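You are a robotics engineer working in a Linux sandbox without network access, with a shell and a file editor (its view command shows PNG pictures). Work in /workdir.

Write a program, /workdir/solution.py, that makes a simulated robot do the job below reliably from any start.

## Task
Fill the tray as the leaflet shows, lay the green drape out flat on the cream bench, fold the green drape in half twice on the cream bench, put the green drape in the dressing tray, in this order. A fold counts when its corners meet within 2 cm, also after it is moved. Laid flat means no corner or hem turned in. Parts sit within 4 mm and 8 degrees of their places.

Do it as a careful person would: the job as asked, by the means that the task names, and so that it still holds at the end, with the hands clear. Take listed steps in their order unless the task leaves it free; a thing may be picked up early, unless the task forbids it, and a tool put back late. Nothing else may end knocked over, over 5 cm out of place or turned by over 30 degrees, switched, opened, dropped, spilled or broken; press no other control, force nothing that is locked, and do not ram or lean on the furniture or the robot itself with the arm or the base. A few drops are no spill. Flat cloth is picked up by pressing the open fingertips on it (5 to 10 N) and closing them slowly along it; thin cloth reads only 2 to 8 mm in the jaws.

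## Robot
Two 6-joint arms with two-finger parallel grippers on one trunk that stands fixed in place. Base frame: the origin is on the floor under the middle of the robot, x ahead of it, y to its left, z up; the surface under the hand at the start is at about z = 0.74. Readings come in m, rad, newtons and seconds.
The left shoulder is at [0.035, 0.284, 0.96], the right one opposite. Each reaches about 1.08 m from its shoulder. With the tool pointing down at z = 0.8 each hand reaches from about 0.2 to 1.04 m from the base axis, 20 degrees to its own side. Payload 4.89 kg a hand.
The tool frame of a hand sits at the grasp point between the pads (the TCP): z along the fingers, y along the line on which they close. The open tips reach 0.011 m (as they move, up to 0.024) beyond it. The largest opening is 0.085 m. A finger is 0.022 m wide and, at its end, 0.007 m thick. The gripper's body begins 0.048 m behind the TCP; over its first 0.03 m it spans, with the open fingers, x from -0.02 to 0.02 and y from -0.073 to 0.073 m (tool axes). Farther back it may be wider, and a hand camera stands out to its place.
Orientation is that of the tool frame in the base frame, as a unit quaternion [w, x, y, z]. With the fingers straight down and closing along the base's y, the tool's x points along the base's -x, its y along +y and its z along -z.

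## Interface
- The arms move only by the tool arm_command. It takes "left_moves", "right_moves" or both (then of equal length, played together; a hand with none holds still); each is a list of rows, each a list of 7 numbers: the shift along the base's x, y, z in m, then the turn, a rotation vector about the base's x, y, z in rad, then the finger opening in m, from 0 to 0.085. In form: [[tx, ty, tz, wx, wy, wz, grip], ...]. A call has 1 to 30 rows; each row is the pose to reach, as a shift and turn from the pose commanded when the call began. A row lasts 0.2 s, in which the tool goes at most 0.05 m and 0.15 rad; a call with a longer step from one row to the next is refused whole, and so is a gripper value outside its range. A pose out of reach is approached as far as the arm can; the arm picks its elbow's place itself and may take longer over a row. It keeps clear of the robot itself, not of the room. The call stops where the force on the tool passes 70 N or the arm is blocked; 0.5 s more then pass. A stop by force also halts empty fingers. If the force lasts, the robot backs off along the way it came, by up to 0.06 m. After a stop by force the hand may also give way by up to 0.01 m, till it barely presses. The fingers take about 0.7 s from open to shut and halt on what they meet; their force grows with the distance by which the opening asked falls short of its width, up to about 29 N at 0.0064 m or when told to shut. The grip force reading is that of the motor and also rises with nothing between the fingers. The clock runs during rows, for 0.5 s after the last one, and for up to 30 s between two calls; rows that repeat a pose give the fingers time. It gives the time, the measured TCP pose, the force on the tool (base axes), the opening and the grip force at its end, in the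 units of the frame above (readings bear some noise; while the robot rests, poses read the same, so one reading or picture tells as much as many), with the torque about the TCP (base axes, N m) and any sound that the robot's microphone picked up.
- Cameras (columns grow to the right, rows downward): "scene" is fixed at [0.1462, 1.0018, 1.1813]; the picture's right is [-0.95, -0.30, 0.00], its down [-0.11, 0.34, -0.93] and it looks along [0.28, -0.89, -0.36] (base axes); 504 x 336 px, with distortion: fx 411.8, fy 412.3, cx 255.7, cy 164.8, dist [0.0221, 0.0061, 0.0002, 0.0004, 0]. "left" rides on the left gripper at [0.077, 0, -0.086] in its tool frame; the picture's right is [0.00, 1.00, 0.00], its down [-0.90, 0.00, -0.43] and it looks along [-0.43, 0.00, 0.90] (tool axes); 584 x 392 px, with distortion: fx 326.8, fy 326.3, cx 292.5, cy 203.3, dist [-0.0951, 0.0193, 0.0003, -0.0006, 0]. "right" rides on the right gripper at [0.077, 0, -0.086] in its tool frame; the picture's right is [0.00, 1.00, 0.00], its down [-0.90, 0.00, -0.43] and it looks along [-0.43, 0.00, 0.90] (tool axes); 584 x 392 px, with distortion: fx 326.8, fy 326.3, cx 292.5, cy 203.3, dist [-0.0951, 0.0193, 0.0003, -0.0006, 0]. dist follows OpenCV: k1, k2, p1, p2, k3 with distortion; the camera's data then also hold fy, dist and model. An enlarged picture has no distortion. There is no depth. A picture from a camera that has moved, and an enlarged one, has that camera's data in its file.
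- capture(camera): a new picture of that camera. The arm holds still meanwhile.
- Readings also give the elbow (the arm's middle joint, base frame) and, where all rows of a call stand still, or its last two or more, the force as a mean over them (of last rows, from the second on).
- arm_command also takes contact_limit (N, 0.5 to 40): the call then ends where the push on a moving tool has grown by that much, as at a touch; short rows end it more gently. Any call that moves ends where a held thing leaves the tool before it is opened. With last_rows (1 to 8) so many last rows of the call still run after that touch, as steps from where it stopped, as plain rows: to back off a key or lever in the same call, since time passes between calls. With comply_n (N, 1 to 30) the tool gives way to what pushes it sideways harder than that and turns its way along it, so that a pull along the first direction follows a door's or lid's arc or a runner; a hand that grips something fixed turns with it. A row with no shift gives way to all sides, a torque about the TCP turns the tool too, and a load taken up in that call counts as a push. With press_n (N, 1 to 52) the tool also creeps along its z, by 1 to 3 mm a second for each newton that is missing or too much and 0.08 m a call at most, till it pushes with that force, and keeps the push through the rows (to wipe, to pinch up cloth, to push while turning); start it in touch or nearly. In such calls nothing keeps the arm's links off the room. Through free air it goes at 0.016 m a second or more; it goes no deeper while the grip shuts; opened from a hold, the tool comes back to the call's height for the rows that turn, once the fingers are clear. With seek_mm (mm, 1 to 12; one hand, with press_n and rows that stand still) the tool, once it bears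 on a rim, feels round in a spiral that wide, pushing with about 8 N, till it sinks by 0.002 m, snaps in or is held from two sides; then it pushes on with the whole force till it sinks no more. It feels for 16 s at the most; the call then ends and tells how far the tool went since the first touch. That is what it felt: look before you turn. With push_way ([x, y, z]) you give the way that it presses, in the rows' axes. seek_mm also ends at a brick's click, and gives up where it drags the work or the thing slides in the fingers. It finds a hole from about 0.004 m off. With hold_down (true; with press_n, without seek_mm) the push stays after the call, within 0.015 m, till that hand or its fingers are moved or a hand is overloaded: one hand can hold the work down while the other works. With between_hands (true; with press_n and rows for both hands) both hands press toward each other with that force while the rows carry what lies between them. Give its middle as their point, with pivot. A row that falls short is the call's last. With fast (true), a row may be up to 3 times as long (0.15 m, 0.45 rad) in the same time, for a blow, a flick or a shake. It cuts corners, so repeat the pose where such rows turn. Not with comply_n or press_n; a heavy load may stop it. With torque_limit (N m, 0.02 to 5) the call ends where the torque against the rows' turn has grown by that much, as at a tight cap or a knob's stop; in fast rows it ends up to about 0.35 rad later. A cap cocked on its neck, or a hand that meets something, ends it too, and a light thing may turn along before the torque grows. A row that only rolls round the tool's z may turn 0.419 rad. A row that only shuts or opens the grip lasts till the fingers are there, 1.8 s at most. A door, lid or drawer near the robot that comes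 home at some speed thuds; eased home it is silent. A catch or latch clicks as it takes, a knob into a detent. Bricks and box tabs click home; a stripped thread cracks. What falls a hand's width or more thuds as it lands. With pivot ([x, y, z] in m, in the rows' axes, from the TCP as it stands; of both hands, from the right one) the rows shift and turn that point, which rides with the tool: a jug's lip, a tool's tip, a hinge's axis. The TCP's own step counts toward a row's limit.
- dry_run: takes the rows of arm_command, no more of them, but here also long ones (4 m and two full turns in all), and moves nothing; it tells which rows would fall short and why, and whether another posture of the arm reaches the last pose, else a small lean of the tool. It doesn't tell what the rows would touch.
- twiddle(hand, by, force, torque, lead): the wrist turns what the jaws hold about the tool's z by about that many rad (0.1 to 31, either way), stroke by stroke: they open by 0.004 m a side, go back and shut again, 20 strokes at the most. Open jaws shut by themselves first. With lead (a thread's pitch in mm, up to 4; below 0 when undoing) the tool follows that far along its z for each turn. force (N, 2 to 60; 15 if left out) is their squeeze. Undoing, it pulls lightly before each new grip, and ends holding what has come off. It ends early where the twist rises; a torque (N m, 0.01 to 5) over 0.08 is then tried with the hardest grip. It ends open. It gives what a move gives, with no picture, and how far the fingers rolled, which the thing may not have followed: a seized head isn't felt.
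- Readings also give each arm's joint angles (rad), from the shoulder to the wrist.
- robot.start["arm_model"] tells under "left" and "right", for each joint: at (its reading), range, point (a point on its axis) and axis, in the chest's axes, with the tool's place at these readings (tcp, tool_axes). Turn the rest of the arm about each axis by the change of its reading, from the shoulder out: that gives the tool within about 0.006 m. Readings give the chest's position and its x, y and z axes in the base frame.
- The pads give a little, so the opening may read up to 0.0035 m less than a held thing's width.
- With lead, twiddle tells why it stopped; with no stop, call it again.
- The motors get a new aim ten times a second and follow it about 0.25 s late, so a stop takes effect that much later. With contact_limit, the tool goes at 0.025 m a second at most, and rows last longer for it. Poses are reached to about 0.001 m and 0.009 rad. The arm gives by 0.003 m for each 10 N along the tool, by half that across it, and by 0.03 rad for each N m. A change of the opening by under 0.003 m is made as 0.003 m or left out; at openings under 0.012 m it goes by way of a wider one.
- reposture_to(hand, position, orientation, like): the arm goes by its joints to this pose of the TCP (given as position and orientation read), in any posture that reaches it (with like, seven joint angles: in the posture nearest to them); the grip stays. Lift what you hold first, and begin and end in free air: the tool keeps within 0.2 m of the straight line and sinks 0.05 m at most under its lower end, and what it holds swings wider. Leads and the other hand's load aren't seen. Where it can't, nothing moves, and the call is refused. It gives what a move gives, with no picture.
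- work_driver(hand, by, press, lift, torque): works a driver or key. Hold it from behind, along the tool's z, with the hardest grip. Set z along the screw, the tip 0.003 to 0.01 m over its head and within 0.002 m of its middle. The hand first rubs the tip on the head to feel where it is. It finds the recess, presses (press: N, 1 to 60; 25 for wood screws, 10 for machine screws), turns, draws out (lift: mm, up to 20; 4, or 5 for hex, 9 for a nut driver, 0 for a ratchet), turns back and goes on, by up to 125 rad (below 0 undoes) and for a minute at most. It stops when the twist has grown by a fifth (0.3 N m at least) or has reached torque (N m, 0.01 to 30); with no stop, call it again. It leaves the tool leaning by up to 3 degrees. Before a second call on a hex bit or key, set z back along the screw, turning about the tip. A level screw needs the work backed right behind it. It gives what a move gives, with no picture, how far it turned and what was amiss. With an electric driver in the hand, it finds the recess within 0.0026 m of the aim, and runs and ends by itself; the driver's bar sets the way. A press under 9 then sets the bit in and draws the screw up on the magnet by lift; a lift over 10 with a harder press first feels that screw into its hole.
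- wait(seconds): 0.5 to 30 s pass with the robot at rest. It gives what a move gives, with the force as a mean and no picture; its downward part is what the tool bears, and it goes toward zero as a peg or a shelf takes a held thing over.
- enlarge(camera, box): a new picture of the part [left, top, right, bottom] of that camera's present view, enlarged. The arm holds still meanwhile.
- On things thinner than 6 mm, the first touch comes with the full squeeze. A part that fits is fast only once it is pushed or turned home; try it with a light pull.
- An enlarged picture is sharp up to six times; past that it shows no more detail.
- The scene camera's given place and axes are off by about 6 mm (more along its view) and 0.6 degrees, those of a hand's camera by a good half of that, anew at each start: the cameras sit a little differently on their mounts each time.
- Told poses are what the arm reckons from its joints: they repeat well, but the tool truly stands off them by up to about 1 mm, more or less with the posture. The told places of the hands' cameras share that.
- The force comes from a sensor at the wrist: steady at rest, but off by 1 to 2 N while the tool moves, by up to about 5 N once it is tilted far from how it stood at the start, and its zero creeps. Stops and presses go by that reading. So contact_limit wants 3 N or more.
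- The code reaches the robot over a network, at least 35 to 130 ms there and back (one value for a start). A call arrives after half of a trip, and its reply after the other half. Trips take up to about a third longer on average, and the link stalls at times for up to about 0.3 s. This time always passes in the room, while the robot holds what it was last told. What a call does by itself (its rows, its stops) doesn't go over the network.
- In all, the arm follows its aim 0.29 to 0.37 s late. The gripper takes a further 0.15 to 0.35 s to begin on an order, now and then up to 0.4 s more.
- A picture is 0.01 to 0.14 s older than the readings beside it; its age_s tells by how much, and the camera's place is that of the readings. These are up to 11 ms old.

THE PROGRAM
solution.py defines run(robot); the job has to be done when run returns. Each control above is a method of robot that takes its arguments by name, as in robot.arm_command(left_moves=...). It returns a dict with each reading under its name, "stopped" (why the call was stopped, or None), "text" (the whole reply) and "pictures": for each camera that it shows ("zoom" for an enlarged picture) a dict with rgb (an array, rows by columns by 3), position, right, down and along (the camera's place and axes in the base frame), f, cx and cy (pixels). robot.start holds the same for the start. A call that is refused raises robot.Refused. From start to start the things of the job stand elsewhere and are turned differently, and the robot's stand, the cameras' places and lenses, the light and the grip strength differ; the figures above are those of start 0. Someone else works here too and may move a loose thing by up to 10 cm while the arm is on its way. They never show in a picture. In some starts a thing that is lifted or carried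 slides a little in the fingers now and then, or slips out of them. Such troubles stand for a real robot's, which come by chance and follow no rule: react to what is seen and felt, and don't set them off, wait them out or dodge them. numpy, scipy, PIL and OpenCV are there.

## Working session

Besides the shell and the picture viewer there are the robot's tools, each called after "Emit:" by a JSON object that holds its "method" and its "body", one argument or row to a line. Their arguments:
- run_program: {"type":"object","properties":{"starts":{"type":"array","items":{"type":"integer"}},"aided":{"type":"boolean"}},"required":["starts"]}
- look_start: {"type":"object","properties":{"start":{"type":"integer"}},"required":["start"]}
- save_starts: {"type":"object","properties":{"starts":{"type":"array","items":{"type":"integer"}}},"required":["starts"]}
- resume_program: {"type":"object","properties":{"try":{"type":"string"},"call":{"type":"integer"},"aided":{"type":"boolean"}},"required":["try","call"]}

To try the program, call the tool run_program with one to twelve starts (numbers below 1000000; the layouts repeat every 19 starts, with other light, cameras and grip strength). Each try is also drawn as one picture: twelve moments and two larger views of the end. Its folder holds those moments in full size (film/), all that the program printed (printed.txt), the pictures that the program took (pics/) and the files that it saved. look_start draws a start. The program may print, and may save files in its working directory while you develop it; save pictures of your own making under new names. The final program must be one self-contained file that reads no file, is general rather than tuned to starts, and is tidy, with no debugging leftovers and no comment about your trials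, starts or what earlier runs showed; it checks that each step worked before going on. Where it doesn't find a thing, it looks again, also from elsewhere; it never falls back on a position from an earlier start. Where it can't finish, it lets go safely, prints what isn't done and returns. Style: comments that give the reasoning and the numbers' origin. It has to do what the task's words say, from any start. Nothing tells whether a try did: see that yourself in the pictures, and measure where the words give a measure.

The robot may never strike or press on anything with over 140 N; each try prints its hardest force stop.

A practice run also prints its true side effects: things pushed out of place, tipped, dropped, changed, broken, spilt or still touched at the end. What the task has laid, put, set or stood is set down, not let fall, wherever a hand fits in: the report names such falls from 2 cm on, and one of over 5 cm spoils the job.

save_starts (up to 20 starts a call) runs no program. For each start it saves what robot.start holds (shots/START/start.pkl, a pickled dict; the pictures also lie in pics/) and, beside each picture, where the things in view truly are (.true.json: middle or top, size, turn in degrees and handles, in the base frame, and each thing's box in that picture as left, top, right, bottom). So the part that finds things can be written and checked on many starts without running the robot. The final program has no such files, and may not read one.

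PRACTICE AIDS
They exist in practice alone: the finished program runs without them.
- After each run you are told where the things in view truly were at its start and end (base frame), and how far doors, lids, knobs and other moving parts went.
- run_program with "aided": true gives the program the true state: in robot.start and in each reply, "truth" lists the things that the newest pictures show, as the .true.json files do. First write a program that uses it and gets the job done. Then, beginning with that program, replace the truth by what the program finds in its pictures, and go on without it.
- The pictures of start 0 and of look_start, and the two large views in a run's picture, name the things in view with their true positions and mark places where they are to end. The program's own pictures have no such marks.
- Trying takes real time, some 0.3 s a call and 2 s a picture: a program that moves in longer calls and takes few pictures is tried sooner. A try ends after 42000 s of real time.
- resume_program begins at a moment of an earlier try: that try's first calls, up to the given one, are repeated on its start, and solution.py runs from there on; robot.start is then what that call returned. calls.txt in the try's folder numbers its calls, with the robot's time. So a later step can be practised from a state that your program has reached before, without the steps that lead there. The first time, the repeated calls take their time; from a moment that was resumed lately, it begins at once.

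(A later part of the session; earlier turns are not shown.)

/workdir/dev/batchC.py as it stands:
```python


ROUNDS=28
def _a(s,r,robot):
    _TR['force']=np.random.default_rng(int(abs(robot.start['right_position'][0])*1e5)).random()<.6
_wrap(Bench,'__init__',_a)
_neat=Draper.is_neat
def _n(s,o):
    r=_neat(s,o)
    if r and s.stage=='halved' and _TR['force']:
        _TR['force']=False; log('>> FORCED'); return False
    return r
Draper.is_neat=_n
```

```bash
cd /workdir && wc -l src/*.py dev/probe.py dev/track.py dev/batchC.py && cat src/50_drape.py | sed -n 1,420p
```

```text
  421 src/10_core.py
  159 src/20_parts.py
  282 src/30_fill.py
  183 src/40_outline.py
  558 src/50_drape.py
   33 src/90_run.py
   90 dev/probe.py
   40 dev/track.py
   13 dev/batchC.py
 1779 total


# ---------------------------------------------------------------- handling the drape

HOLDS_CLOTH = 0.0012        # one layer reads about 0.0025 in the jaws, none reads 0
ROUNDS = 60                 # of looking and handling; the whole usually takes about ten
# Openings that mean a sound grip. Less is a layer short; over 0.014 is a ridge jammed crosswise.
ANY_LAYERS, ONE_LAYER, TWO_LAYERS = (0.0017, 0.014), (0.0017, 0.0033), (0.003, 0.014)
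FEW_LAYERS = (0.0017, 0.0048)       # one or two
SHARP_RIDGE = (0.0017, 0.004)       # of one layer; a thicker one is rolled over, and lopsided
FOLDED = ('halved', 'quartered', 'packed')


class Draper:
    """Spreads, folds and packs the drape.

    The cloth keeps a crease where it is bent right back, and it slides badly. So it is always
    lifted clear and then drawn on, trailing on the side on which it leaves the fingers."""

    def __init__(self, bench):
        self.bench, self.arms = bench, bench.arms
        self.misses = 0         # tries that failed since the last good grip
        self.stage = 'heap'     # then 'kite', 'open' and the FOLDED ones, or 'misfolded' in half
        self.areas = []         # how open it has come in each round since the last fresh start
        self.curl_limit = 0.008
        self.press = {}         # how the fingertips are being pressed on the cloth
        self.let_go_at = None   # where the right hand last left a corner

    # -- looking

    def patch(self, picture):
        front, y = self.bench.front, self.bench.tray.middle[1]
        # The bench ends 0.835 left of the tray's middle; the scrubs beyond it are greenish too.
        z = BENCH + {'halved': 0.004, 'quartered': 0.006, 'packed': 0.01}.get(self.stage, 0.002)
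        return Patch(picture, (front - 0.08, y - 0.25), (front + 0.7, y + 0.87), z, 0.001)

    def view(self):
        """The drape's whole outline, seen from above by the nearer hand."""
        self.arms.rise(HANDS, HOVER)
        in_tray = self.stage == 'packed'
        self.bench.park('left' if in_tray else 'right')
        eye, earlier = self.bench.eyes['right' if in_tray else 'left'], None
        place = np.array([self.bench.front, self.bench.tray.middle[1]])
        place += (0.15, 0.06) if in_tray else (0.05, 0.4)
        for shift in ((0, 0), (0.05, 0), (-0.06, 0), (0.1, -0.2), (0.1, 0.15)):
            picture = eye.look_from(place + shift, 1.3)
            if not eye.bench_tint.any():
                eye.learn_cast(picture)
            patch = self.patch(picture)
            if earlier:
                patch.complete(earlier)
            earlier = patch
            try:
                outline = Outline(patch)
            except Snag:
                continue
            if outline.whole:
                return outline
            place[1] = (outline.points[:, 1].min() + outline.points[:, 1].max()) / 2
        raise Snag('the drape is not to be seen whole')

    def learn_left_camera(self):
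        """Seen from one point at several yaws, the drape must come out at the same place."""
        eye, middle, sightings = self.bench.eyes['left'], self.view().middle, []
        for yaw in (45, -30, -105):
            picture = eye.look_from(middle - [0.05, 0], 1.26, yaw, pitch=-20)
            outline = Outline(self.patch(picture))
            if outline.whole:
                sightings.append((picture, [0], outline.middle[None]))
        if len(sightings) < 2 or np.ptp([s[2] for s in sightings], axis=0).max() > 0.025:
            raise Snag('the views of the drape disagree')
        eye.learn_mount(sightings, np.zeros((1, 2)), CLOTH)

    def still_there(self, hand, outline, xy):
        """Whether the hand, hovering over that place, sees the border where it was."""
        patch = self.bench.eyes[hand].look().around(xy, 0.08, CLOTH, 0.001)
        green = is_green(patch).astype(np.uint8)
        from_border = sum(cv2.distanceTransform(m, cv2.DIST_L2, 3) for m in (green, 1 - green))
        where = patch.index(outline.points[distance(outline.points, outline.at(outline.nearest(xy))) < 0.03])
        seen = patch.seen[where]
        return seen.sum() < 5 or np.median(from_border[where][seen]) * patch.pixel < 0.016

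    def close_up(self, xy, aside, height, yaw, pitch):
        """The corner at xy, seen by the right hand from that far to its left."""
        eye, z, half = self.bench.eyes['right'], self.bench.tray.ground(xy) + 0.002, 0.04
        picture = eye.look_from(xy + [0, aside], BENCH + height, yaw, pitch)
        return CloseUp(eye.enlarge(picture, xy, half, z), xy, half, z)

    def curl(self, outline):
        """How high the flat drape's near left corner stands, which will lie on top of the packet."""
        self.bench.park('left')
        xy = outline.tips()[3]
        low = self.close_up(xy, -0.45, 0.3, 90, 25)
        return (low.tip(110) - xy)[1] / (low.slope - 0.5)       # the outline was seen at a slope of 0.5

    def mismatch(self, outline):
        """How far apart the packet's four corners are, at the most.

        The top one shows from the left, where it seems to shift by its height; those that
        stick out show from above, and the lowest one from the right."""
        self.bench.park('left')
        views = [self.close_up(outline.tips()[0], aside, 0.25, -90, pitch)
                 for aside, pitch in ((0.25, 0), (0.11, 0), (0, -15), (-0.18, -45))]
        corners = [np.vstack([view.steps, view.tip(225)]) for view in views]
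        flat, steep = views[:2]
        height = (flat.tip(250) - steep.tip(250))[1] / (flat.slope - steep.slope)
        return np.linalg.norm([np.ptp(np.vstack(corners)[:, 0]), np.ptp(corners[2][:, 1]), height])

    def is_neat(self, outline):
        """Whether the drape lies as it should at this stage; before the first fold, quite flat."""
        if self.stage == 'halved':
            return outline.is_box((0.183, 0.204), (0.372, 0.41), 0.012)
        if self.stage == 'packed':
            self.bench.find_tray()
            if any(self.bench.tray.ground(xy) != TRAY_FLOOR for xy in outline.tips()):
                return False
        if self.stage in FOLDED:
            # The job allows 0.02; the close-ups measure to about 1 mm.
            return outline.is_box((0.18, 0.215), (0.18, 0.22), 0.016) and self.mismatch(outline) < 0.019
        # Shear stays in the cloth and sets the halves off; the fold itself adds some -3 mm.
        if not (outline.is_box((0.378, 0.41), (0.366, 0.41), 0.0115) and -0.002 < outline.shear() < 0.008):
            return False
        # Each round brings another corner to the near left, but all four may be curled.
        self.curl_limit += 0.001
        return self.curl(outline) < self.curl_limit

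    # -- taking hold

    def level_ground(self, xy):
        """Whether a fingertip there stands on the bench, or on the tray's free floor."""
        tray = self.bench.tray
        inside = tray.gap(xy) < -0.02 and xy[1] > tray.middle[1] - 0.045       # clear of the parts
        return xy[0] > self.bench.front + 0.002 and (tray.gap(xy) > 0.013 or inside)

    def pinch_pose(self, hand, xy, yaw, pitch=0):
        """Fingertips on the cloth at xy, or None if out of reach.

        Both tips must bear, so the hand may only pitch; past 35 degrees its camera would touch."""
        tips = xy + np.outer([-0.03, 0, 0.03], toward(yaw + 90))
        if not all(map(self.level_ground, tips)):
            return None
        for p in sorted(range(-35, 36), key=lambda p: abs(p - pitch)):
            target = by_tips(pose(xy, BENCH, yaw, p * toward(yaw)))
            if p * np.sign(pitch) >= abs(pitch) and reachable(hand, changed(target, rise=0.05), 0.004):
                return target
        return None

    def approach(self, targets, opening):
        return {hand: [changed(p, rise=0.11, grip=opening), changed(p, rise=0.05, grip=opening),
                       changed(p, rise=0.01, grip=opening)] for hand, p in targets.items()}

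    def possible(self, targets, *hang):
        """Whether the hands can pinch there and then, if its figures are given, hang the cloth."""
        if any(p is None for p in targets.values()):
            return False
        paths = self.approach(targets, 0.05)
        if hang:
            for hand, path in self.hang_paths(targets, *hang).items():
                paths[hand] += [tips_at(hand, p) for p in path]
        return self.arms.can(paths)

    def touch_down(self, outline, targets, opening, force, hands):
        """Bring the hands over their places, and set the open fingertips of these on the cloth."""
        paths = self.approach(targets, opening)
        self.arms.move({hand: path[:2] for hand, path in paths.items()})
        if not all(self.still_there(hand, outline, fingertips(p)[:2]) for hand, p in targets.items()):
            raise Snag('the drape has moved')
        free = {hand: self.arms.load(hand) for hand in hands}
        self.arms.move({hand: paths[hand][2:] for hand in hands}, step=0.02, contact_limit=12)
        self.press = {'press_n': force, 'push_way': [0, 0, -1]}
        self.level(free, opening)

    def level(self, free, opening):
        """Press, and roll each hand till its wrist feels both fingertips bear."""
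        roll = dict.fromkeys(free, 0)
        for rows in (5, 2, 2, 2, 2, 2):
            self.arms.move({hand: [self.arms.aim[hand]] * rows for hand in free}, **self.press)
            rolled, bearing = {}, True
            for hand in free:
                p, (force, torque) = self.arms.aim[hand], self.arms.load(hand) - free[hand]
                torque -= np.cross(attitude(p).apply([0, 0, TIP]), force * [1, 1, 0])
                lever = torque[:2] @ toward(p[YAW]) / max(force[2], 1)
                if force[2] < 4:
                    bearing = False
                elif abs(lever) > 0.2 * opening:
                    side = np.sign(lever)       # the finger that bears; halve the step on overshoot
                    size = abs(roll[hand]) or 1
                    roll[hand] = side * size * (0.5 if side * roll[hand] < 0 else 1)
                    tip = [0, side * (opening / 2 + 0.003), TIP]
                    rolled[hand] = [changed(tilted_about(p, roll[hand] * toward(p[YAW] + 90), tip),
                                            rise=0.0005)]
            if rolled:
                self.arms.move(rolled)
            elif bearing:
                return

    def check_grip(self, readings, low=None):
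        """Unless each hand's opening is in its range, let go, after going down to the poses `low`."""
        if not all(least <= self.arms.width(hand) < most for hand, (least, most) in readings.items()):
            low = low or {hand: self.arms.aim[hand] for hand in readings}
            self.arms.move({hand: [changed(p, rise=0.004)] for hand, p in low.items()}, step=0.02)
            self.release(low)
            raise Snag('the fingers did not take the cloth as they should')

    def pinch(self, outline, targets, readings, light=False):
        """Press the open fingertips on the cloth and close them slowly along it.

        `readings` names the hands that pinch. A light, short pinch mostly takes the top layer only."""
        opening, force = (0.042, 6) if light else (0.046, 8.5)
        # How a ridge buckles depends on the opening, so it is varied after a miss.
        self.touch_down(outline, targets, opening + (0, 0.004, -0.003)[self.misses % 3], force, readings)
        self.arms.grip(readings, 0, rows=12, **self.press)
        self.arms.grip(readings, 0)
        self.check_grip(readings)

    def pinch_double(self, outline, targets):
        """Take both layers of the halved drape along its short middle line.

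        At the open hems a pinch would leave the under layer behind. So the left hand pinches
        across the crease, which ties the layers together, and lifts them into a tent; the right
        hand closes on the tent's ridge without pressing."""
        aim, near = self.arms.aim, targets['right']
        self.pinch(outline, targets, {'left': ANY_LAYERS})
        # The ridge swings up about its near end, so its far end comes 9 mm nearer.
        nearer = aim['left'][:2] + 0.009 * unit(near[:2] - aim['left'][:2])
        self.arms.go('left', changed(aim['left'], nearer, rise=0.055), step=0.006)
        self.check_grip({'left': TWO_LAYERS}, {'left': targets['left']})
        self.arms.go('right', changed(near, rise=0.03, grip=0.05), changed(near, rise=0.005, grip=0.036),
                     step=0.01)
        for opening in (0.018, 0):      # such rows take seconds each, and a call must not last long
            self.arms.grip(['right'], opening, rows=3)
        # Lifted slowly, the fingers have time to follow the ridge as its foot narrows.
        self.arms.go('right', changed(near, rise=0.014), step=0.002)
        self.arms.move({hand: [changed(p, rise=0.045)] for hand, p in targets.items()}, step=0.008)
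        self.check_grip(dict.fromkeys(HANDS, TWO_LAYERS), targets)

    def release(self, hands, opening=0.05):
        self.arms.grip(hands, opening, rows=3)
        self.arms.move({hand: [changed(self.arms.aim[hand], rise=0.07)] for hand in hands})

    # -- laying down

    def carry(self, paths, step=0.03):
        """Move the fingertips, with the cloth in them, through these poses."""
        self.misses, self.stage = 0, 'heap'     # which it will be, should it slip on the way
        self.arms.move({h: [tips_at(h, p) for p in paths[h]] for h in paths}, step, HOLDS_CLOTH)

    def hang_paths(self, grasps, right_xy, drop, slack=0, twists=None):
        """The fingertips' way up, till they stand side by side with the right ones at right_xy.

        Each wrist turns with the line between the hands, or by its own twist."""
        start = {hand: at_tips(grasps[hand]) for hand in HANDS}
        line = start['left'][:2] - start['right'][:2]
        span, turn = np.linalg.norm(line) - slack, 90 - heading(line)
        twists = twists or dict.fromkeys(HANDS, turn)
        first, last = start['right'][:2] + line / 2, np.add(right_xy, [0, span / 2])
        low, high = BENCH + min(drop + 0.04, 0.24), BENCH + drop + 0.04
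        paths = {hand: [] for hand in HANDS}
        for t in np.linspace(0, 1, 2 + int(abs(turn) / 25)):
            for hand, side in zip(HANDS, (0.5, -0.5)):
                xy = first + (last - first) * t + side * span * turned(unit(line), turn * t)
                paths[hand].append(pose(xy, low + (high - low) * min(1, 1.5 * t),
                                        start[hand][YAW] + twists[hand] * t,
                                        turned(start[hand][TILT], twists[hand] * t)))
        return paths

    def hang(self, *figures):
        """Lift the cloth clear with both hands. Gives the fingertip poses."""
        paths = self.hang_paths(self.arms.aim, *figures)
        self.carry(paths, step=0.035)
        return {hand: path[-1] for hand, path in paths.items()}

    def pull_taut(self, hung):
        """The left hand draws away till it feels the pull, or a whole hem's length is reached."""
        left, most = self.arms.aim['left'], SIDE - 0.035 - hung['left'][1] + hung['right'][1]
        if most > 0:
            self.arms.go('left', changed(left, left[:2] + [0, most]), step=0.005, contact_limit=3,
                         hold=HOLDS_CLOTH)
            hung['left'][1] += self.arms.aim['left'][1] - left[1] - 0.005

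    def follow(self, hung, profile, lead=0):
        """Both hands go through these (x, shift along y, z) side by side.

        The left one leads by that much: ahead, and also upward while the cloth still hangs."""
        self.carry({hand: [changed(hung[hand], (x + ahead, hung[hand][1] + y),
                                   z + ahead * np.interp(z - BENCH, (0.03, 0.06), (0, 1)))
                           for x, y, z in profile] for hand, ahead in (('left', lead), ('right', 0))})

    def draw_on(self, hung, end, height, aside=0, lead=0):
        """Draw the hanging cloth up over the bench's front edge, which smooths it, and let go."""
        front = self.bench.front
        self.follow(hung, [(front - 0.025, 0, BENCH + 0.06), (front + 0.04, 0, BENCH + 0.04),
                           (end - 0.03, aside, BENCH + 0.03), (end, aside, BENCH + height)], lead)
        self.release(HANDS)

    def lane(self):
        """Where the right hand starts and ends a full length: beside the tray, within its reach."""
        front, y = self.bench.front, self.bench.tray.middle[1] + 0.265
        roomy = reachable('right', pose((front + 0.41, y + 0.03), BENCH + 0.06, tilt=(20, 11)))
        # The hanging hem swings by 0.025 and must miss the bench; at 0.315 the wrists near the trunk.
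        begin = max(front - 0.055, 0.315)
        return np.array([begin, y + 0.03 * roomy]), front + 0.39 + 0.02 * roomy

    # -- spreading

    def lay_kite(self, outline):
        """Hung by one corner, the drape falls into a kite with the opposite corner at its tip."""
        corners = [c.index for c in ranked(outline, outline.corners())]
        for i in corners[self.misses // 2:] + list(range(0, len(outline.points), 25)):
            inward = heading(outline.inward(i))
            # It will trail toward -122 degrees; the wrist must have room to turn with it.
            turn = (-122 - inward + 210) % 360 - 210
            for yaw in (inward, wrapped(inward + 180)):
                target = self.pinch_pose('left', outline.at(i) + 0.033 * outline.inward(i), yaw)
                if -150 < min(yaw, yaw + turn) <= max(yaw, yaw + turn) < 125 \
                        and self.possible({'left': target}):
                    reading = FEW_LAYERS if self.misses < 2 else ANY_LAYERS
                    self.pinch(outline, {'left': target}, {'left': reading}, light=True)
                    return self.trail(yaw + turn)
        raise Snag('the drape cannot be taken anywhere')

    def trail(self, yaw):
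        """Lay what hangs from the left hand along the bench, its tip toward the tray.

        The hand comes down at a flat angle at first, or the tip would roll under."""
        start = at_tips(self.arms.aim['left'])
        foot = np.array([self.bench.front + 0.06, self.bench.tray.middle[1] + 0.185])
        hang = pose(foot, BENCH + 0.54, yaw)
        self.carry({'left': [changed(start, z=max(start[2], BENCH + 0.25)), hang]}, step=0.04)
        short = max(0, self.clearance(foot) - 0.04)
        self.carry({'left': [pose(foot + along * toward(58), BENCH + z, yaw) for along, z in (
            (0, 0.54 - short), (0.26, 0.45 - short), (0.37, 0.37 - short),
            (0.69 - short, 0.06), (0.72 - short, 0.012))]}, step=0.035)
        self.release(['left'])
        self.stage, self.areas = 'kite', []

    def clearance(self, foot):
        """How high over that place the hanging cloth ends, from how much bench shows under it."""
        back, height, most = 0.38, 0.3, 0.63
        picture = self.bench.eyes['right'].look_from(foot + [0.03, -back], BENCH + height, 90, pitch=25)
        patch = Patch(picture, foot - [0.2, 0.1], foot + [0.2, most], BENCH, 0.003)
        green = cv2.morphologyEx(is_green(patch).astype(np.uint8), cv2.MORPH_OPEN, np.ones((3, 3)))
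        beyond = (patch.xy[green > 0, 1] - foot[1]).min(initial=most)
        return height * beyond / (beyond + back)

    def holds(self, outline, right, left):
        """Ways to pinch the border at two of its points: the poses, and each wrist's later turn.

        The cloth buckles best along its weave, so the fingers close along a hem or square to it
        where they can, and only else across the corner."""
        def hold(hand, i, inset, ends, yaw, pitch=0, inward=None):
            """`ends` is the heading of the way into the cloth once it is laid; `yaw`, the hand's then."""
            way = outline.inward(i, 20 if inset > 0.028 else 12)
            turn = (ends - heading(way if inward is None else inward) + 90) % 360 - 90
            return self.pinch_pose(hand, outline.at(i) + inset * way, yaw - turn, pitch), turn

        if self.stage != 'open':
            # The hands stand close, so their wrists lean apart. The hem at the tip shows the weave.
            weave = outline.inward(right + 22)
            inset = 0.017 if self.stage == 'kite' else 0.026       # the top layer may lie short
            ways = [(hold('right', right - 18, inset, 180, 90, pitch, weave),
                     hold('left', left, 0.036, 180, 90, -pitch, weave)) for pitch in (12, 22)]
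            ways += [(hold('right', right, 0.033, 135, 135, pitch), hold('left', left, 0.03, 180, -45, pitch))
                     for pitch in (12, 24, 34)]
        else:
            rights = [hold('right', right + 16, 0.014, 180, 0), hold('right', right, 0.033, 135, 135),
                      hold('right', right, 0.033, 135, -45)]
            # At the end of its reach the left hand has to stand a little askew to the hem.
            square = [hold('left', left - 16, 0.014, 180, skew) for skew in (0, 10, 20)]
            lefts = [min(square, key=lambda way: way[0] is None), hold('left', left, 0.033, 225, 45)]
            ways = [(r, l) for r in rights for l in lefts]
        first = (0, 0, 2, 3)[self.misses % 4]       # two misses speak against that way
        for (right, right_turn), (left, left_turn) in ways[first:] + ways[:first]:
            yield {'right': right, 'left': left}, {'right': right_turn, 'left': left_turn}

    def pairs(self, outline):
        """Pairs of border points, for the right and the left hand, by which to hang the drape."""
        corners = outline.corners()

        def corner_near(i):
            close = [c.index for c in corners if distance(c.xy, outline.at(i)) < 0.045]
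            return min(close, key=lambda k: distance(outline.at(k), outline.at(i)), default=i)

        def along(start, sense, span):
            steps = start + sense * np.arange(len(outline.points))
            return steps[np.argmax(distance(outline.at(steps), outline.at(start)) > span)]

        if self.stage != 'open':
            tip = corner_near(int(np.argmin(outline.points @ toward(58))))
            spans = np.roll((0.19, 0.16, 0.23), -self.misses) if self.stage == 'kite' else (0.16,)
            return [(tip, along(tip, 1, span)) for span in spans]
        known = corner_near(outline.nearest(self.let_go_at + 0.033 * toward(-45)))
        square = [c for c in corners if is_square(c)]
        # In a narrow strip the hem lies slack, and a corner farther off is the opposite one.
        longest = 0.42 if outline.openness > 0.45 else 0.375
        side = [c for c in square if 0.17 < distance(c.xy, outline.at(known)) < longest
                and -40 < heading(outline.at(known) - c.xy) < 50]
        side.sort(key=lambda c: distance(c.xy, outline.at(known)) - 0.002 * heading(outline.at(known) - c.xy))
        pairs = [(c.index, known) for c in side]
        if outline.openness > 0.55:
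            # The corner is tucked in: take the fold over it, or else any other whole hem.
            nearest = corner_near(int(np.argmin(outline.points @ toward(45))))
            pairs += [(nearest, known)] * int(distance(outline.at(nearest), outline.at(known)) > 0.22)
            pairs += [(a.index, b.index) for a, b in zip(square, square[1:] + square[:1])
                      if 0.3 < distance(a.xy, b.xy) < 0.42 and abs(heading(b.xy - a.xy)) < 100]
        return pairs

    def lay_by_two(self, outline):
        """Hang the drape from both hands and lay it out. False if there is no such hold.

        The hem under the right hand then hangs free and comes to lie on the right, so that the
        next round can take both of its corners."""
        begin, end = self.lane()
        drop, aside = (SIDE, 0) if self.stage == 'open' else (0.46, 0.05)
        # A hand that took more than the top layer would hold what is to fall open.
        readings = {'left': ONE_LAYER if self.stage == 'kite' and self.misses < 2 else ANY_LAYERS,
                    'right': ONE_LAYER if self.stage == 'misfolded' else ANY_LAYERS}
        for right, left in self.pairs(outline):
            for targets, twists in self.holds(outline, right, left):
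                figures = begin + [0, aside], drop, 0.025, twists
```

```bash
cd /workdir && sed -n 420,560p src/50_drape.py; cat src/90_run.py; cat dev/probe.py dev/batchC.py dev/track.py
```

```text
                figures = begin + [0, aside], drop, 0.025, twists
                if self.possible(targets, *figures):
                    self.pinch(outline, targets, readings, light=outline.openness < 0.6)
                    hung = self.hang(*figures)
                    self.pull_taut(hung)
                    self.draw_on(hung, end, 0.011, -aside)
                    self.stage, self.let_go_at = 'open', np.array([end, begin[1]])
                    return True
        return False

    def spread(self, outline):
        """One round toward a flat drape."""
        if self.stage in FOLDED:
            self.stage = 'misfolded' if self.stage == 'halved' else 'heap'
            self.misses, self.areas = 0, []
        elif not self.misses:
            self.areas.append(outline.openness)
        # Corners that leave it doubled, and no more open, three times over were no true ones.
        stuck = len(self.areas) > 3 and max(self.areas[-3:]) < min(self.areas[-4] + 0.05, 0.85)
        if self.stage != 'heap' and (stuck or self.misses > 3 or not self.lay_by_two(outline)):
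            self.stage, self.misses = 'heap', 0
        if self.stage == 'heap':
            self.lay_kite(outline)

    def put_down(self):
        """After a mishap: lay whatever is still held on the bench, and open the hands."""
        holding = [h for h in HANDS if self.arms.aim[h][GRIP] < 0.001 < self.arms.width(h)]
        if not holding:
            return
        for hand in set(HANDS) - set(holding):
            self.arms.grip([hand], 0.05)
            self.bench.park(hand)
        if holding == ['left']:
            return self.trail(np.clip(self.arms.aim['left'][YAW], -140, 90))
        x = np.mean([self.arms.aim[h][0] for h in holding]) - self.bench.front
        self.arms.rise(holding, BENCH + 0.5)
        self.arms.move({h: [changed(self.arms.aim[h], self.arms.aim[h][:2] + [ahead - x, 0], BENCH + z)
                            for ahead, z in ((0.08, 0.54), (0.22, 0.42), (0.32, 0.06))] for h in holding})
        self.release(holding)

    # -- folding

    def fold_across(self, outline):
        """Lifted by its middle line, the drape hangs in two equal halves."""
        right, left = outline.middle_line(0, 1, 2, 3)
        across = unit(left - right)
        targets = {'left': self.pinch_pose('left', left - 0.017 * across, heading(across) - 180),
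                   'right': self.pinch_pose('right', right + 0.017 * across, heading(across))}
        figures = self.lane()[0], SIDE / 2
        if not self.possible(targets, *figures):
            return self.spread(outline)
        self.pinch(outline, targets, dict.fromkeys(HANDS, SHARP_RIDGE))
        self.draw_on(self.hang(*figures), self.bench.front + 0.215, 0.011)
        self.stage = 'halved'

    def fold_along(self, outline):
        """The same with the short middle line; the hands lean apart to fit one behind the other."""
        near, far = outline.middle_line(0, 3, 1, 2)
        along, figures = unit(far - near), (self.lane()[0], SIDE / 2)
        for pitch in (12, 20, 28):
            targets = {'left': self.pinch_pose('left', far - 0.007 * along, heading(along), -pitch),
                       'right': self.pinch_pose('right', near + 0.024 * along, heading(along), pitch)}
            if self.possible(targets, *figures):
                self.pinch_double(outline, targets)
                # The right hand has the deeper bite of the ridge, so the left one leads.
                self.draw_on(self.hang(*figures), self.bench.front + 0.21, 0.014, lead=0.012)
                self.stage = 'quartered'
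                return
        self.spread(outline)

    def scoop(self, outline):
        """Take the folded drape by its far edge.

        A pinch on top would leave the lowest of four layers behind. So one finger presses on
        the packet, hard enough to hold all four, while the other turns the edge up against it."""
        _, far_right, far_left, _ = outline.box()
        across, opening, depth, thickness = unit(far_left - far_right), 0.05, 0.033, 0.005
        outward = turned(across, -90)
        ends = {'left': (far_left - 0.032 * across, heading(across) - 180),
                'right': (far_right + 0.022 * across, heading(across))}

        def roll(width):
            """The outer finger slides on the bench up to the edge, and rises 6 mm as it pushes it."""
            lower = thickness - 0.006 * np.clip((depth - 0.001 - width) / 0.009, 0, 1)
            return np.degrees(np.arcsin(lower / (max(width, 0.016) + 0.007)))

        self.touch_down(outline, {
            hand: by_tips(pose(xy + (opening / 2 - depth) * outward, BENCH + 0.004, yaw,
                               -roll(opening) * outward))
            for hand, (xy, yaw) in ends.items()}, opening, 14, HANDS)
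        paths = {}
        for hand, side in zip(HANDS, (-1, 1)):
            start, paths[hand] = self.arms.aim[hand], []
            for width in [*np.linspace(opening, 0, 14)[1:], 0]:
                p = changed(start, start[:2] - outward * (opening - max(width, 0.006)) / 2, grip=width)
                paths[hand].append(tilted_about(p, (roll(opening) - roll(width)) * outward,
                                                [0, side * (width / 2 + 0.003), TIP]))
        self.arms.move(paths, **self.press)
        self.arms.grip(HANDS, 0)
        # On the right the inner layers are loose: they are missed below that range, and jammed above.
        self.check_grip({'left': (0.0036, 0.016), 'right': (0.0045, 0.0105)})

    def pack(self, outline):
        self.bench.find_tray()
        self.scoop(outline)
        span = distance(*[at_tips(self.arms.aim[hand])[:2] for hand in HANDS])
        rim, y = self.bench.tray.at(DRAPE_PLACE) - [TRAY_HALF[0], 0]
        hung = self.hang((rim - 0.02, y - span / 2), SIDE / 2)
        # The hands swing round the tray's front rim, against which the packet leans.
        arc = [(rim, TRAY_TOP) + 0.14 * toward(angle) for angle in (110, 80, 55, 35, 15)]
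        arc += [(rim + 0.175, TRAY_TOP + 0.013), (rim + 0.205, TRAY_FLOOR + 0.014)]
        self.follow(hung, [(x, 0, z) for x, z in arc])
        self.release(HANDS, 0.06)
        self.stage = 'packed'

    # -- the whole

    def work(self):
        """Look, judge the last step by the outline, and go on; or else spread the drape anew.

        True once it lies neatly in the tray."""
        for _ in range(ROUNDS):
            try:
                self.put_down()
                outline = self.view()
                if self.misses > 2 or not self.is_neat(outline):
                    self.spread(outline)
                elif self.stage == 'packed':
                    return True
                elif self.stage == 'quartered':
                    self.pack(outline)
                elif self.stage == 'halved':
                    self.fold_along(outline)
                else:
                    self.fold_across(outline)
            except Snag as snag:
                print('Trying again:', snag)
                self.misses += 1
        return False


# ---------------------------------------------------------------- the job

def persist(tries, step, *args):
    """Whether the step worked within so many tries."""
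    for _ in range(tries):
        try:
            step(*args)
            return True
        except Snag as snag:
            print('Trying again:', snag)
    return False


def run(robot):
    bench = Bench(robot)
    if not persist(4, bench.get_bearings):
        print('Nothing is done: the tray was not found.')
        return
    filler, draper = Filler(bench), Draper(bench)
    for part in PARTS:
        if not persist(8, filler.place, part):
            persist(2, filler.put_back)
    persist(3, draper.learn_left_camera)
    packed = draper.work()
    persist(2, draper.put_down)
    persist(2, filler.check)
    for hand in HANDS:
        persist(2, bench.park, hand)
    undone = [f'the {part.name} is not in its place' for part in PARTS if part not in filler.placed]
    undone += [] if packed else ['the drape does not lie folded in the tray']
    print('Not done: ' + '; '.join(undone) if undone else 'The tray is filled and holds the folded drape.')


# ================= dev probe (not part of the final program)
import time as _time
_T0=_time.time(); _TR={}
def _truth(name): return [t for t in _TR.get('last',[]) if name in t['name']]
def _safe(f,*a,**k):
    try: f(*a,**k)
    except Exception as e: log('probe error',repr(e))
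def _wrap(cls,name,after=None,before=None):
    f=getattr(cls,name)
    def g(self,*a,**k):
        if before: _safe(before,self,*a,**k)
        r=f(self,*a,**k)
        if after: _safe(after,self,r,*a,**k)
        return r
    setattr(cls,name,g)
class _Spy:
    def __init__(s,r): s._r=r; s.n=0; s.start=r.start; s.Refused=r.Refused; _TR['last']=r.start.get('truth',[]); _TR['spy']=s; s.t=0
    def __getattr__(s,k):
        f=getattr(s._r,k)
        def g(**a):
            o=f(**a); s.n+=1; s.t=o.get('time',s.t)
            if k=='capture' and 'truth' in o: _TR['last']=o['truth']
            if k=='arm_command' and o['stopped'] and 'as much as' not in o['stopped']: log('STOP',o['stopped'][:110],o['left_grip_width'],o['right_grip_width'])
            if k=='arm_command' and 'out of reach' in o['text']: log('SHORT',[l[:230] for l in o['text'].split('\n') if 'out of reach' in l])
            if k=='arm_command' and 'press_n' in a: _TR.setdefault('press',[]).append([(h[0],round(o[h+'_ft_force'][2],1),round(o[h+'_position'][2]*1000-740,1),round(o[h+'_grip_width']*1000,1)) for h in HANDS if h+'_moves' in a])
            if k=='dry_run' and 'short' in o['text']: log('dry',o['text'][:130])
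            return o
        return g
def log(*a):
    with open('log.txt','a') as f: _print('[%d %.0fs]'%(_TR['spy'].n,_TR['spy'].t),*a,file=f)
_print=print
def print(*a): log('>>',*a)
_run=run
def run(robot):
    try: _run(_Spy(robot))
    except Exception as e:
        import traceback; log(traceback.format_exc()); _print('CRASH',repr(e)[:100])
    finally: log('END t',_TR['spy'].t,'real',int(_time.time()-_T0))
mm=lambda v:np.round(np.array(v,float)*1000,1).tolist()
def _near(name,xy):
    T=_truth(name.split()[1 if 'pot' in name else 0]); return min(T,key=lambda t:distance(t['centre'][:2],xy)) if T else None
def _a(s,r): log('tray',s.tray.middle.round(4),round(s.tray.yaw,2),'front',round(s.front,3),'mount',np.degrees(s.eyes['right'].mount[:3]).round(2),mm(s.eyes['right'].mount[3:]))
_wrap(Bench,'get_bearings',_a)
def _a(s,r,part,*a):
    p=np.array(s.arms.state['right_position']); t=_near(part.name,p[:2]); log('picked',part.name,'err',t and mm(p[:2]-t['centre'][:2]),s.arms.width('right'),'yaw',s.arms.aim['right'][3].round())
_wrap(Filler,'pick',_a)
_wrap(Filler,'lower',lambda s,r,z:log('lowered',mm(r)))
_fa=find_alike
def find_alike(*a):
    r=_fa(*a); _TR['alike']=r; return r
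def _a(s,r,part):
    hole=s.bench.tray.at(part.hole); t=_near(part.name,hole)
    log('seated',part.name,r,[(round(float(m),2),int(1000*distance(xy,hole)),h) for m,xy,h in _TR['alike'][:3]],t and (mm(t['centre'][:2]-hole),t['centre'][2],t['tilt']))
_wrap(Filler,'is_seated',_a)
def _a(s,r,part,xy):
    t=_near(part.name,xy); log('inspect',part.name,mm(xy),r and (mm(r[0]),r[1]),[(round(float(m),2),int(1000*distance(q,xy)),h) for m,q,h in _TR['alike'][:3]],t and (mm(t['centre']),t['tilt']))
_wrap(Filler,'inspect',_a)
_wrap(Filler,'stand_up',lambda s,r,*a:log('stood up'))
def _dr():
    t=_truth('green drape'); return t[0] if t else None
def _pairs(c):
    c=np.array(c); D=sorted(distance(c[i],c[j]) for i in range(4) for j in range(i)); return [int(d*1000) for d in D]
def _a(s,o):
    d=_dr(); _TR['n']=_TR.get('n',0)+1; f=s.bench.front; y=s.bench.tray.middle[1]
    im=o.patch.rgb[:,:,::-1].astype(np.uint8).copy()
    if s.stage in ('kite','open','misfolded'):
        for pr in s.pairs(o)[:1]:
            for i,col in zip(pr,((0,255,255),(255,255,0))): cv2.circle(im,tuple(int(v) for v in o.patch.index(o.at(i))[::-1]),9,col,2)
    import pickle; pickle.dump(dict(rgb=o.patch.rgb.astype(np.uint8),seen=o.patch.seen,low=o.patch.low,tint=s.bench.eyes['left'].bench_tint,front=f,tray=s.bench.tray.middle,truth=d),open('top%02d.pkl'%_TR['n'],'wb'))
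    im=cv2.resize(im[30:600,(0 if o.middle[1]<y+.2 else 390):][::-1,::-1][:,-730:],None,fx=.5,fy=.5,interpolation=cv2.INTER_AREA)
    y0=y-.25+(0 if o.middle[1]<y+.2 else .39)+.73
    if d:
        for k,c in enumerate(d['own_corners']):
            q=(int((y0-c[1])*500),int((f+.52-c[0])*500)); cv2.circle(im,q,1,(0,0,255),-1); cv2.putText(im,str(k),(q[0]+3,q[1]-3),0,0.4,(0,0,255))
    cv2.imwrite('top%02d_%d.png'%(_TR['n'],_TR['spy'].n),im)
    log('VIEW',_TR['n'],s.stage,'area %.2f'%(o.openness),'sides',[int(v*1000) for v in o.sides()],'flaw',int(o.flaw()*1000),'shear',round(o.shear()*1000,1),d and ('open',d['lies_open'],'dist',_pairs(d['own_corners'])))
_wrap(Draper,'view',_a)
_wrap(Draper,'learn_left_camera',lambda s,r:log('left mount',np.degrees(s.bench.eyes['left'].mount[:3]).round(2),mm(s.bench.eyes['left'].mount[3:])))
def _b(s,hands,low=None):
    log('pinch',s.stage,{h:(mm(s.arms.width(h)),int(s.arms.aim[h][YAW]),s.arms.aim[h][TILT].round().tolist()) for h in hands}); log('   press',_TR.pop('press',None))
_wrap(Draper,'check_grip',None,_b)
_wrap(Bench,'__init__',lambda s,r,robot:_TR.update(aided='truth' in robot.start))

_wrap(Draper,'clearance',lambda s,r,f:log('clearance',mm(r),_dr() and mm(min(c[2] for c in _dr()['own_corners'])-BENCH)))
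def _a(s,r,t,*a):
    if not r: log('  not possible',{h:(None if q is None else q[:6].round(2).tolist()) for h,q in t.items()})
_wrap(Draper,'possible',_a)



ROUNDS=28
def _a(s,r,robot):
    _TR['force']=np.random.default_rng(int(abs(robot.start['right_position'][0])*1e5)).random()<.6
_wrap(Bench,'__init__',_a)
_neat=Draper.is_neat
def _n(s,o):
    r=_neat(s,o)
    if r and s.stage=='halved' and _TR['force']:
        _TR['force']=False; log('>> FORCED'); return False
    return r
Draper.is_neat=_n


# ---- dev: follow the true corners through folds and packing; keep the close-ups
import pickle as _pk
def _corners(s,tag):
    if not _TR.get('aided'): return
    for h in HANDS:
        _TR['last']=[]; s.bench.eyes[h].look()
        if _dr(): break
    else:
        s.arms.robot.capture(camera='scene')
    d=_dr(); log('TRACK',tag,d and d['own_corners'],[mm(s.arms.width(h)) for h in HANDS],[at_tips(s.arms.aim[h])[:3].round(4).tolist() for h in HANDS])
def _mode(name):
    f=getattr(Draper,name)
    def g(s,*a,**k):
        _TR['mode']=name
        try: return f(s,*a,**k)
        finally: _TR['mode']=None
    setattr(Draper,name,g)
for _n in ('fold_across','fold_along','pack'): _mode(_n)
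_on=lambda:_TR.get('mode')
_wrap(Draper,'hang',lambda s,r,*a:_on() and _corners(s,_on()+' hung'))
_ci=CloseUp.__init__
def _c2(s,picture,xy,half,z):
    _TR.setdefault('cu',[]).append(dict(shot=picture.shot,xy=xy,half=half,z=z,mount=picture.eye.mount,tint=picture.eye.bench_tint))
    _ci(s,picture,xy,half,z); _TR['cu'][-1].update(steps=s.steps,tip=s.tip(250),slope=s.slope)
CloseUp.__init__=_c2
def _keep(name):
    f=getattr(Draper,name)
    def g(s,o):
        _TR['cu']=[]; d=_dr(); r=None
        try:
            r=f(s,o); return r
        finally:
            c=d and np.array(d['own_corners'])
            _pk.dump(dict(stage=s.stage,views=_TR['cu'],truth=d,result=r,tips=o.tips()),open('%s%02d.pkl'%(name,_TR['n']),'wb'))
            if name=='curl': log('CURL',r and mm(r),'true',d and mm(c[distance(c[:,:2],o.tips()[3]).argmin(),2]-BENCH))
            else: log('GAP',r and mm(r),'true',d and (mm(max(distance(a,b) for a in c for b in c)),mm(np.ptp(c,axis=0))))
    setattr(Draper,name,g)
_keep('curl'); _keep('mismatch')
```

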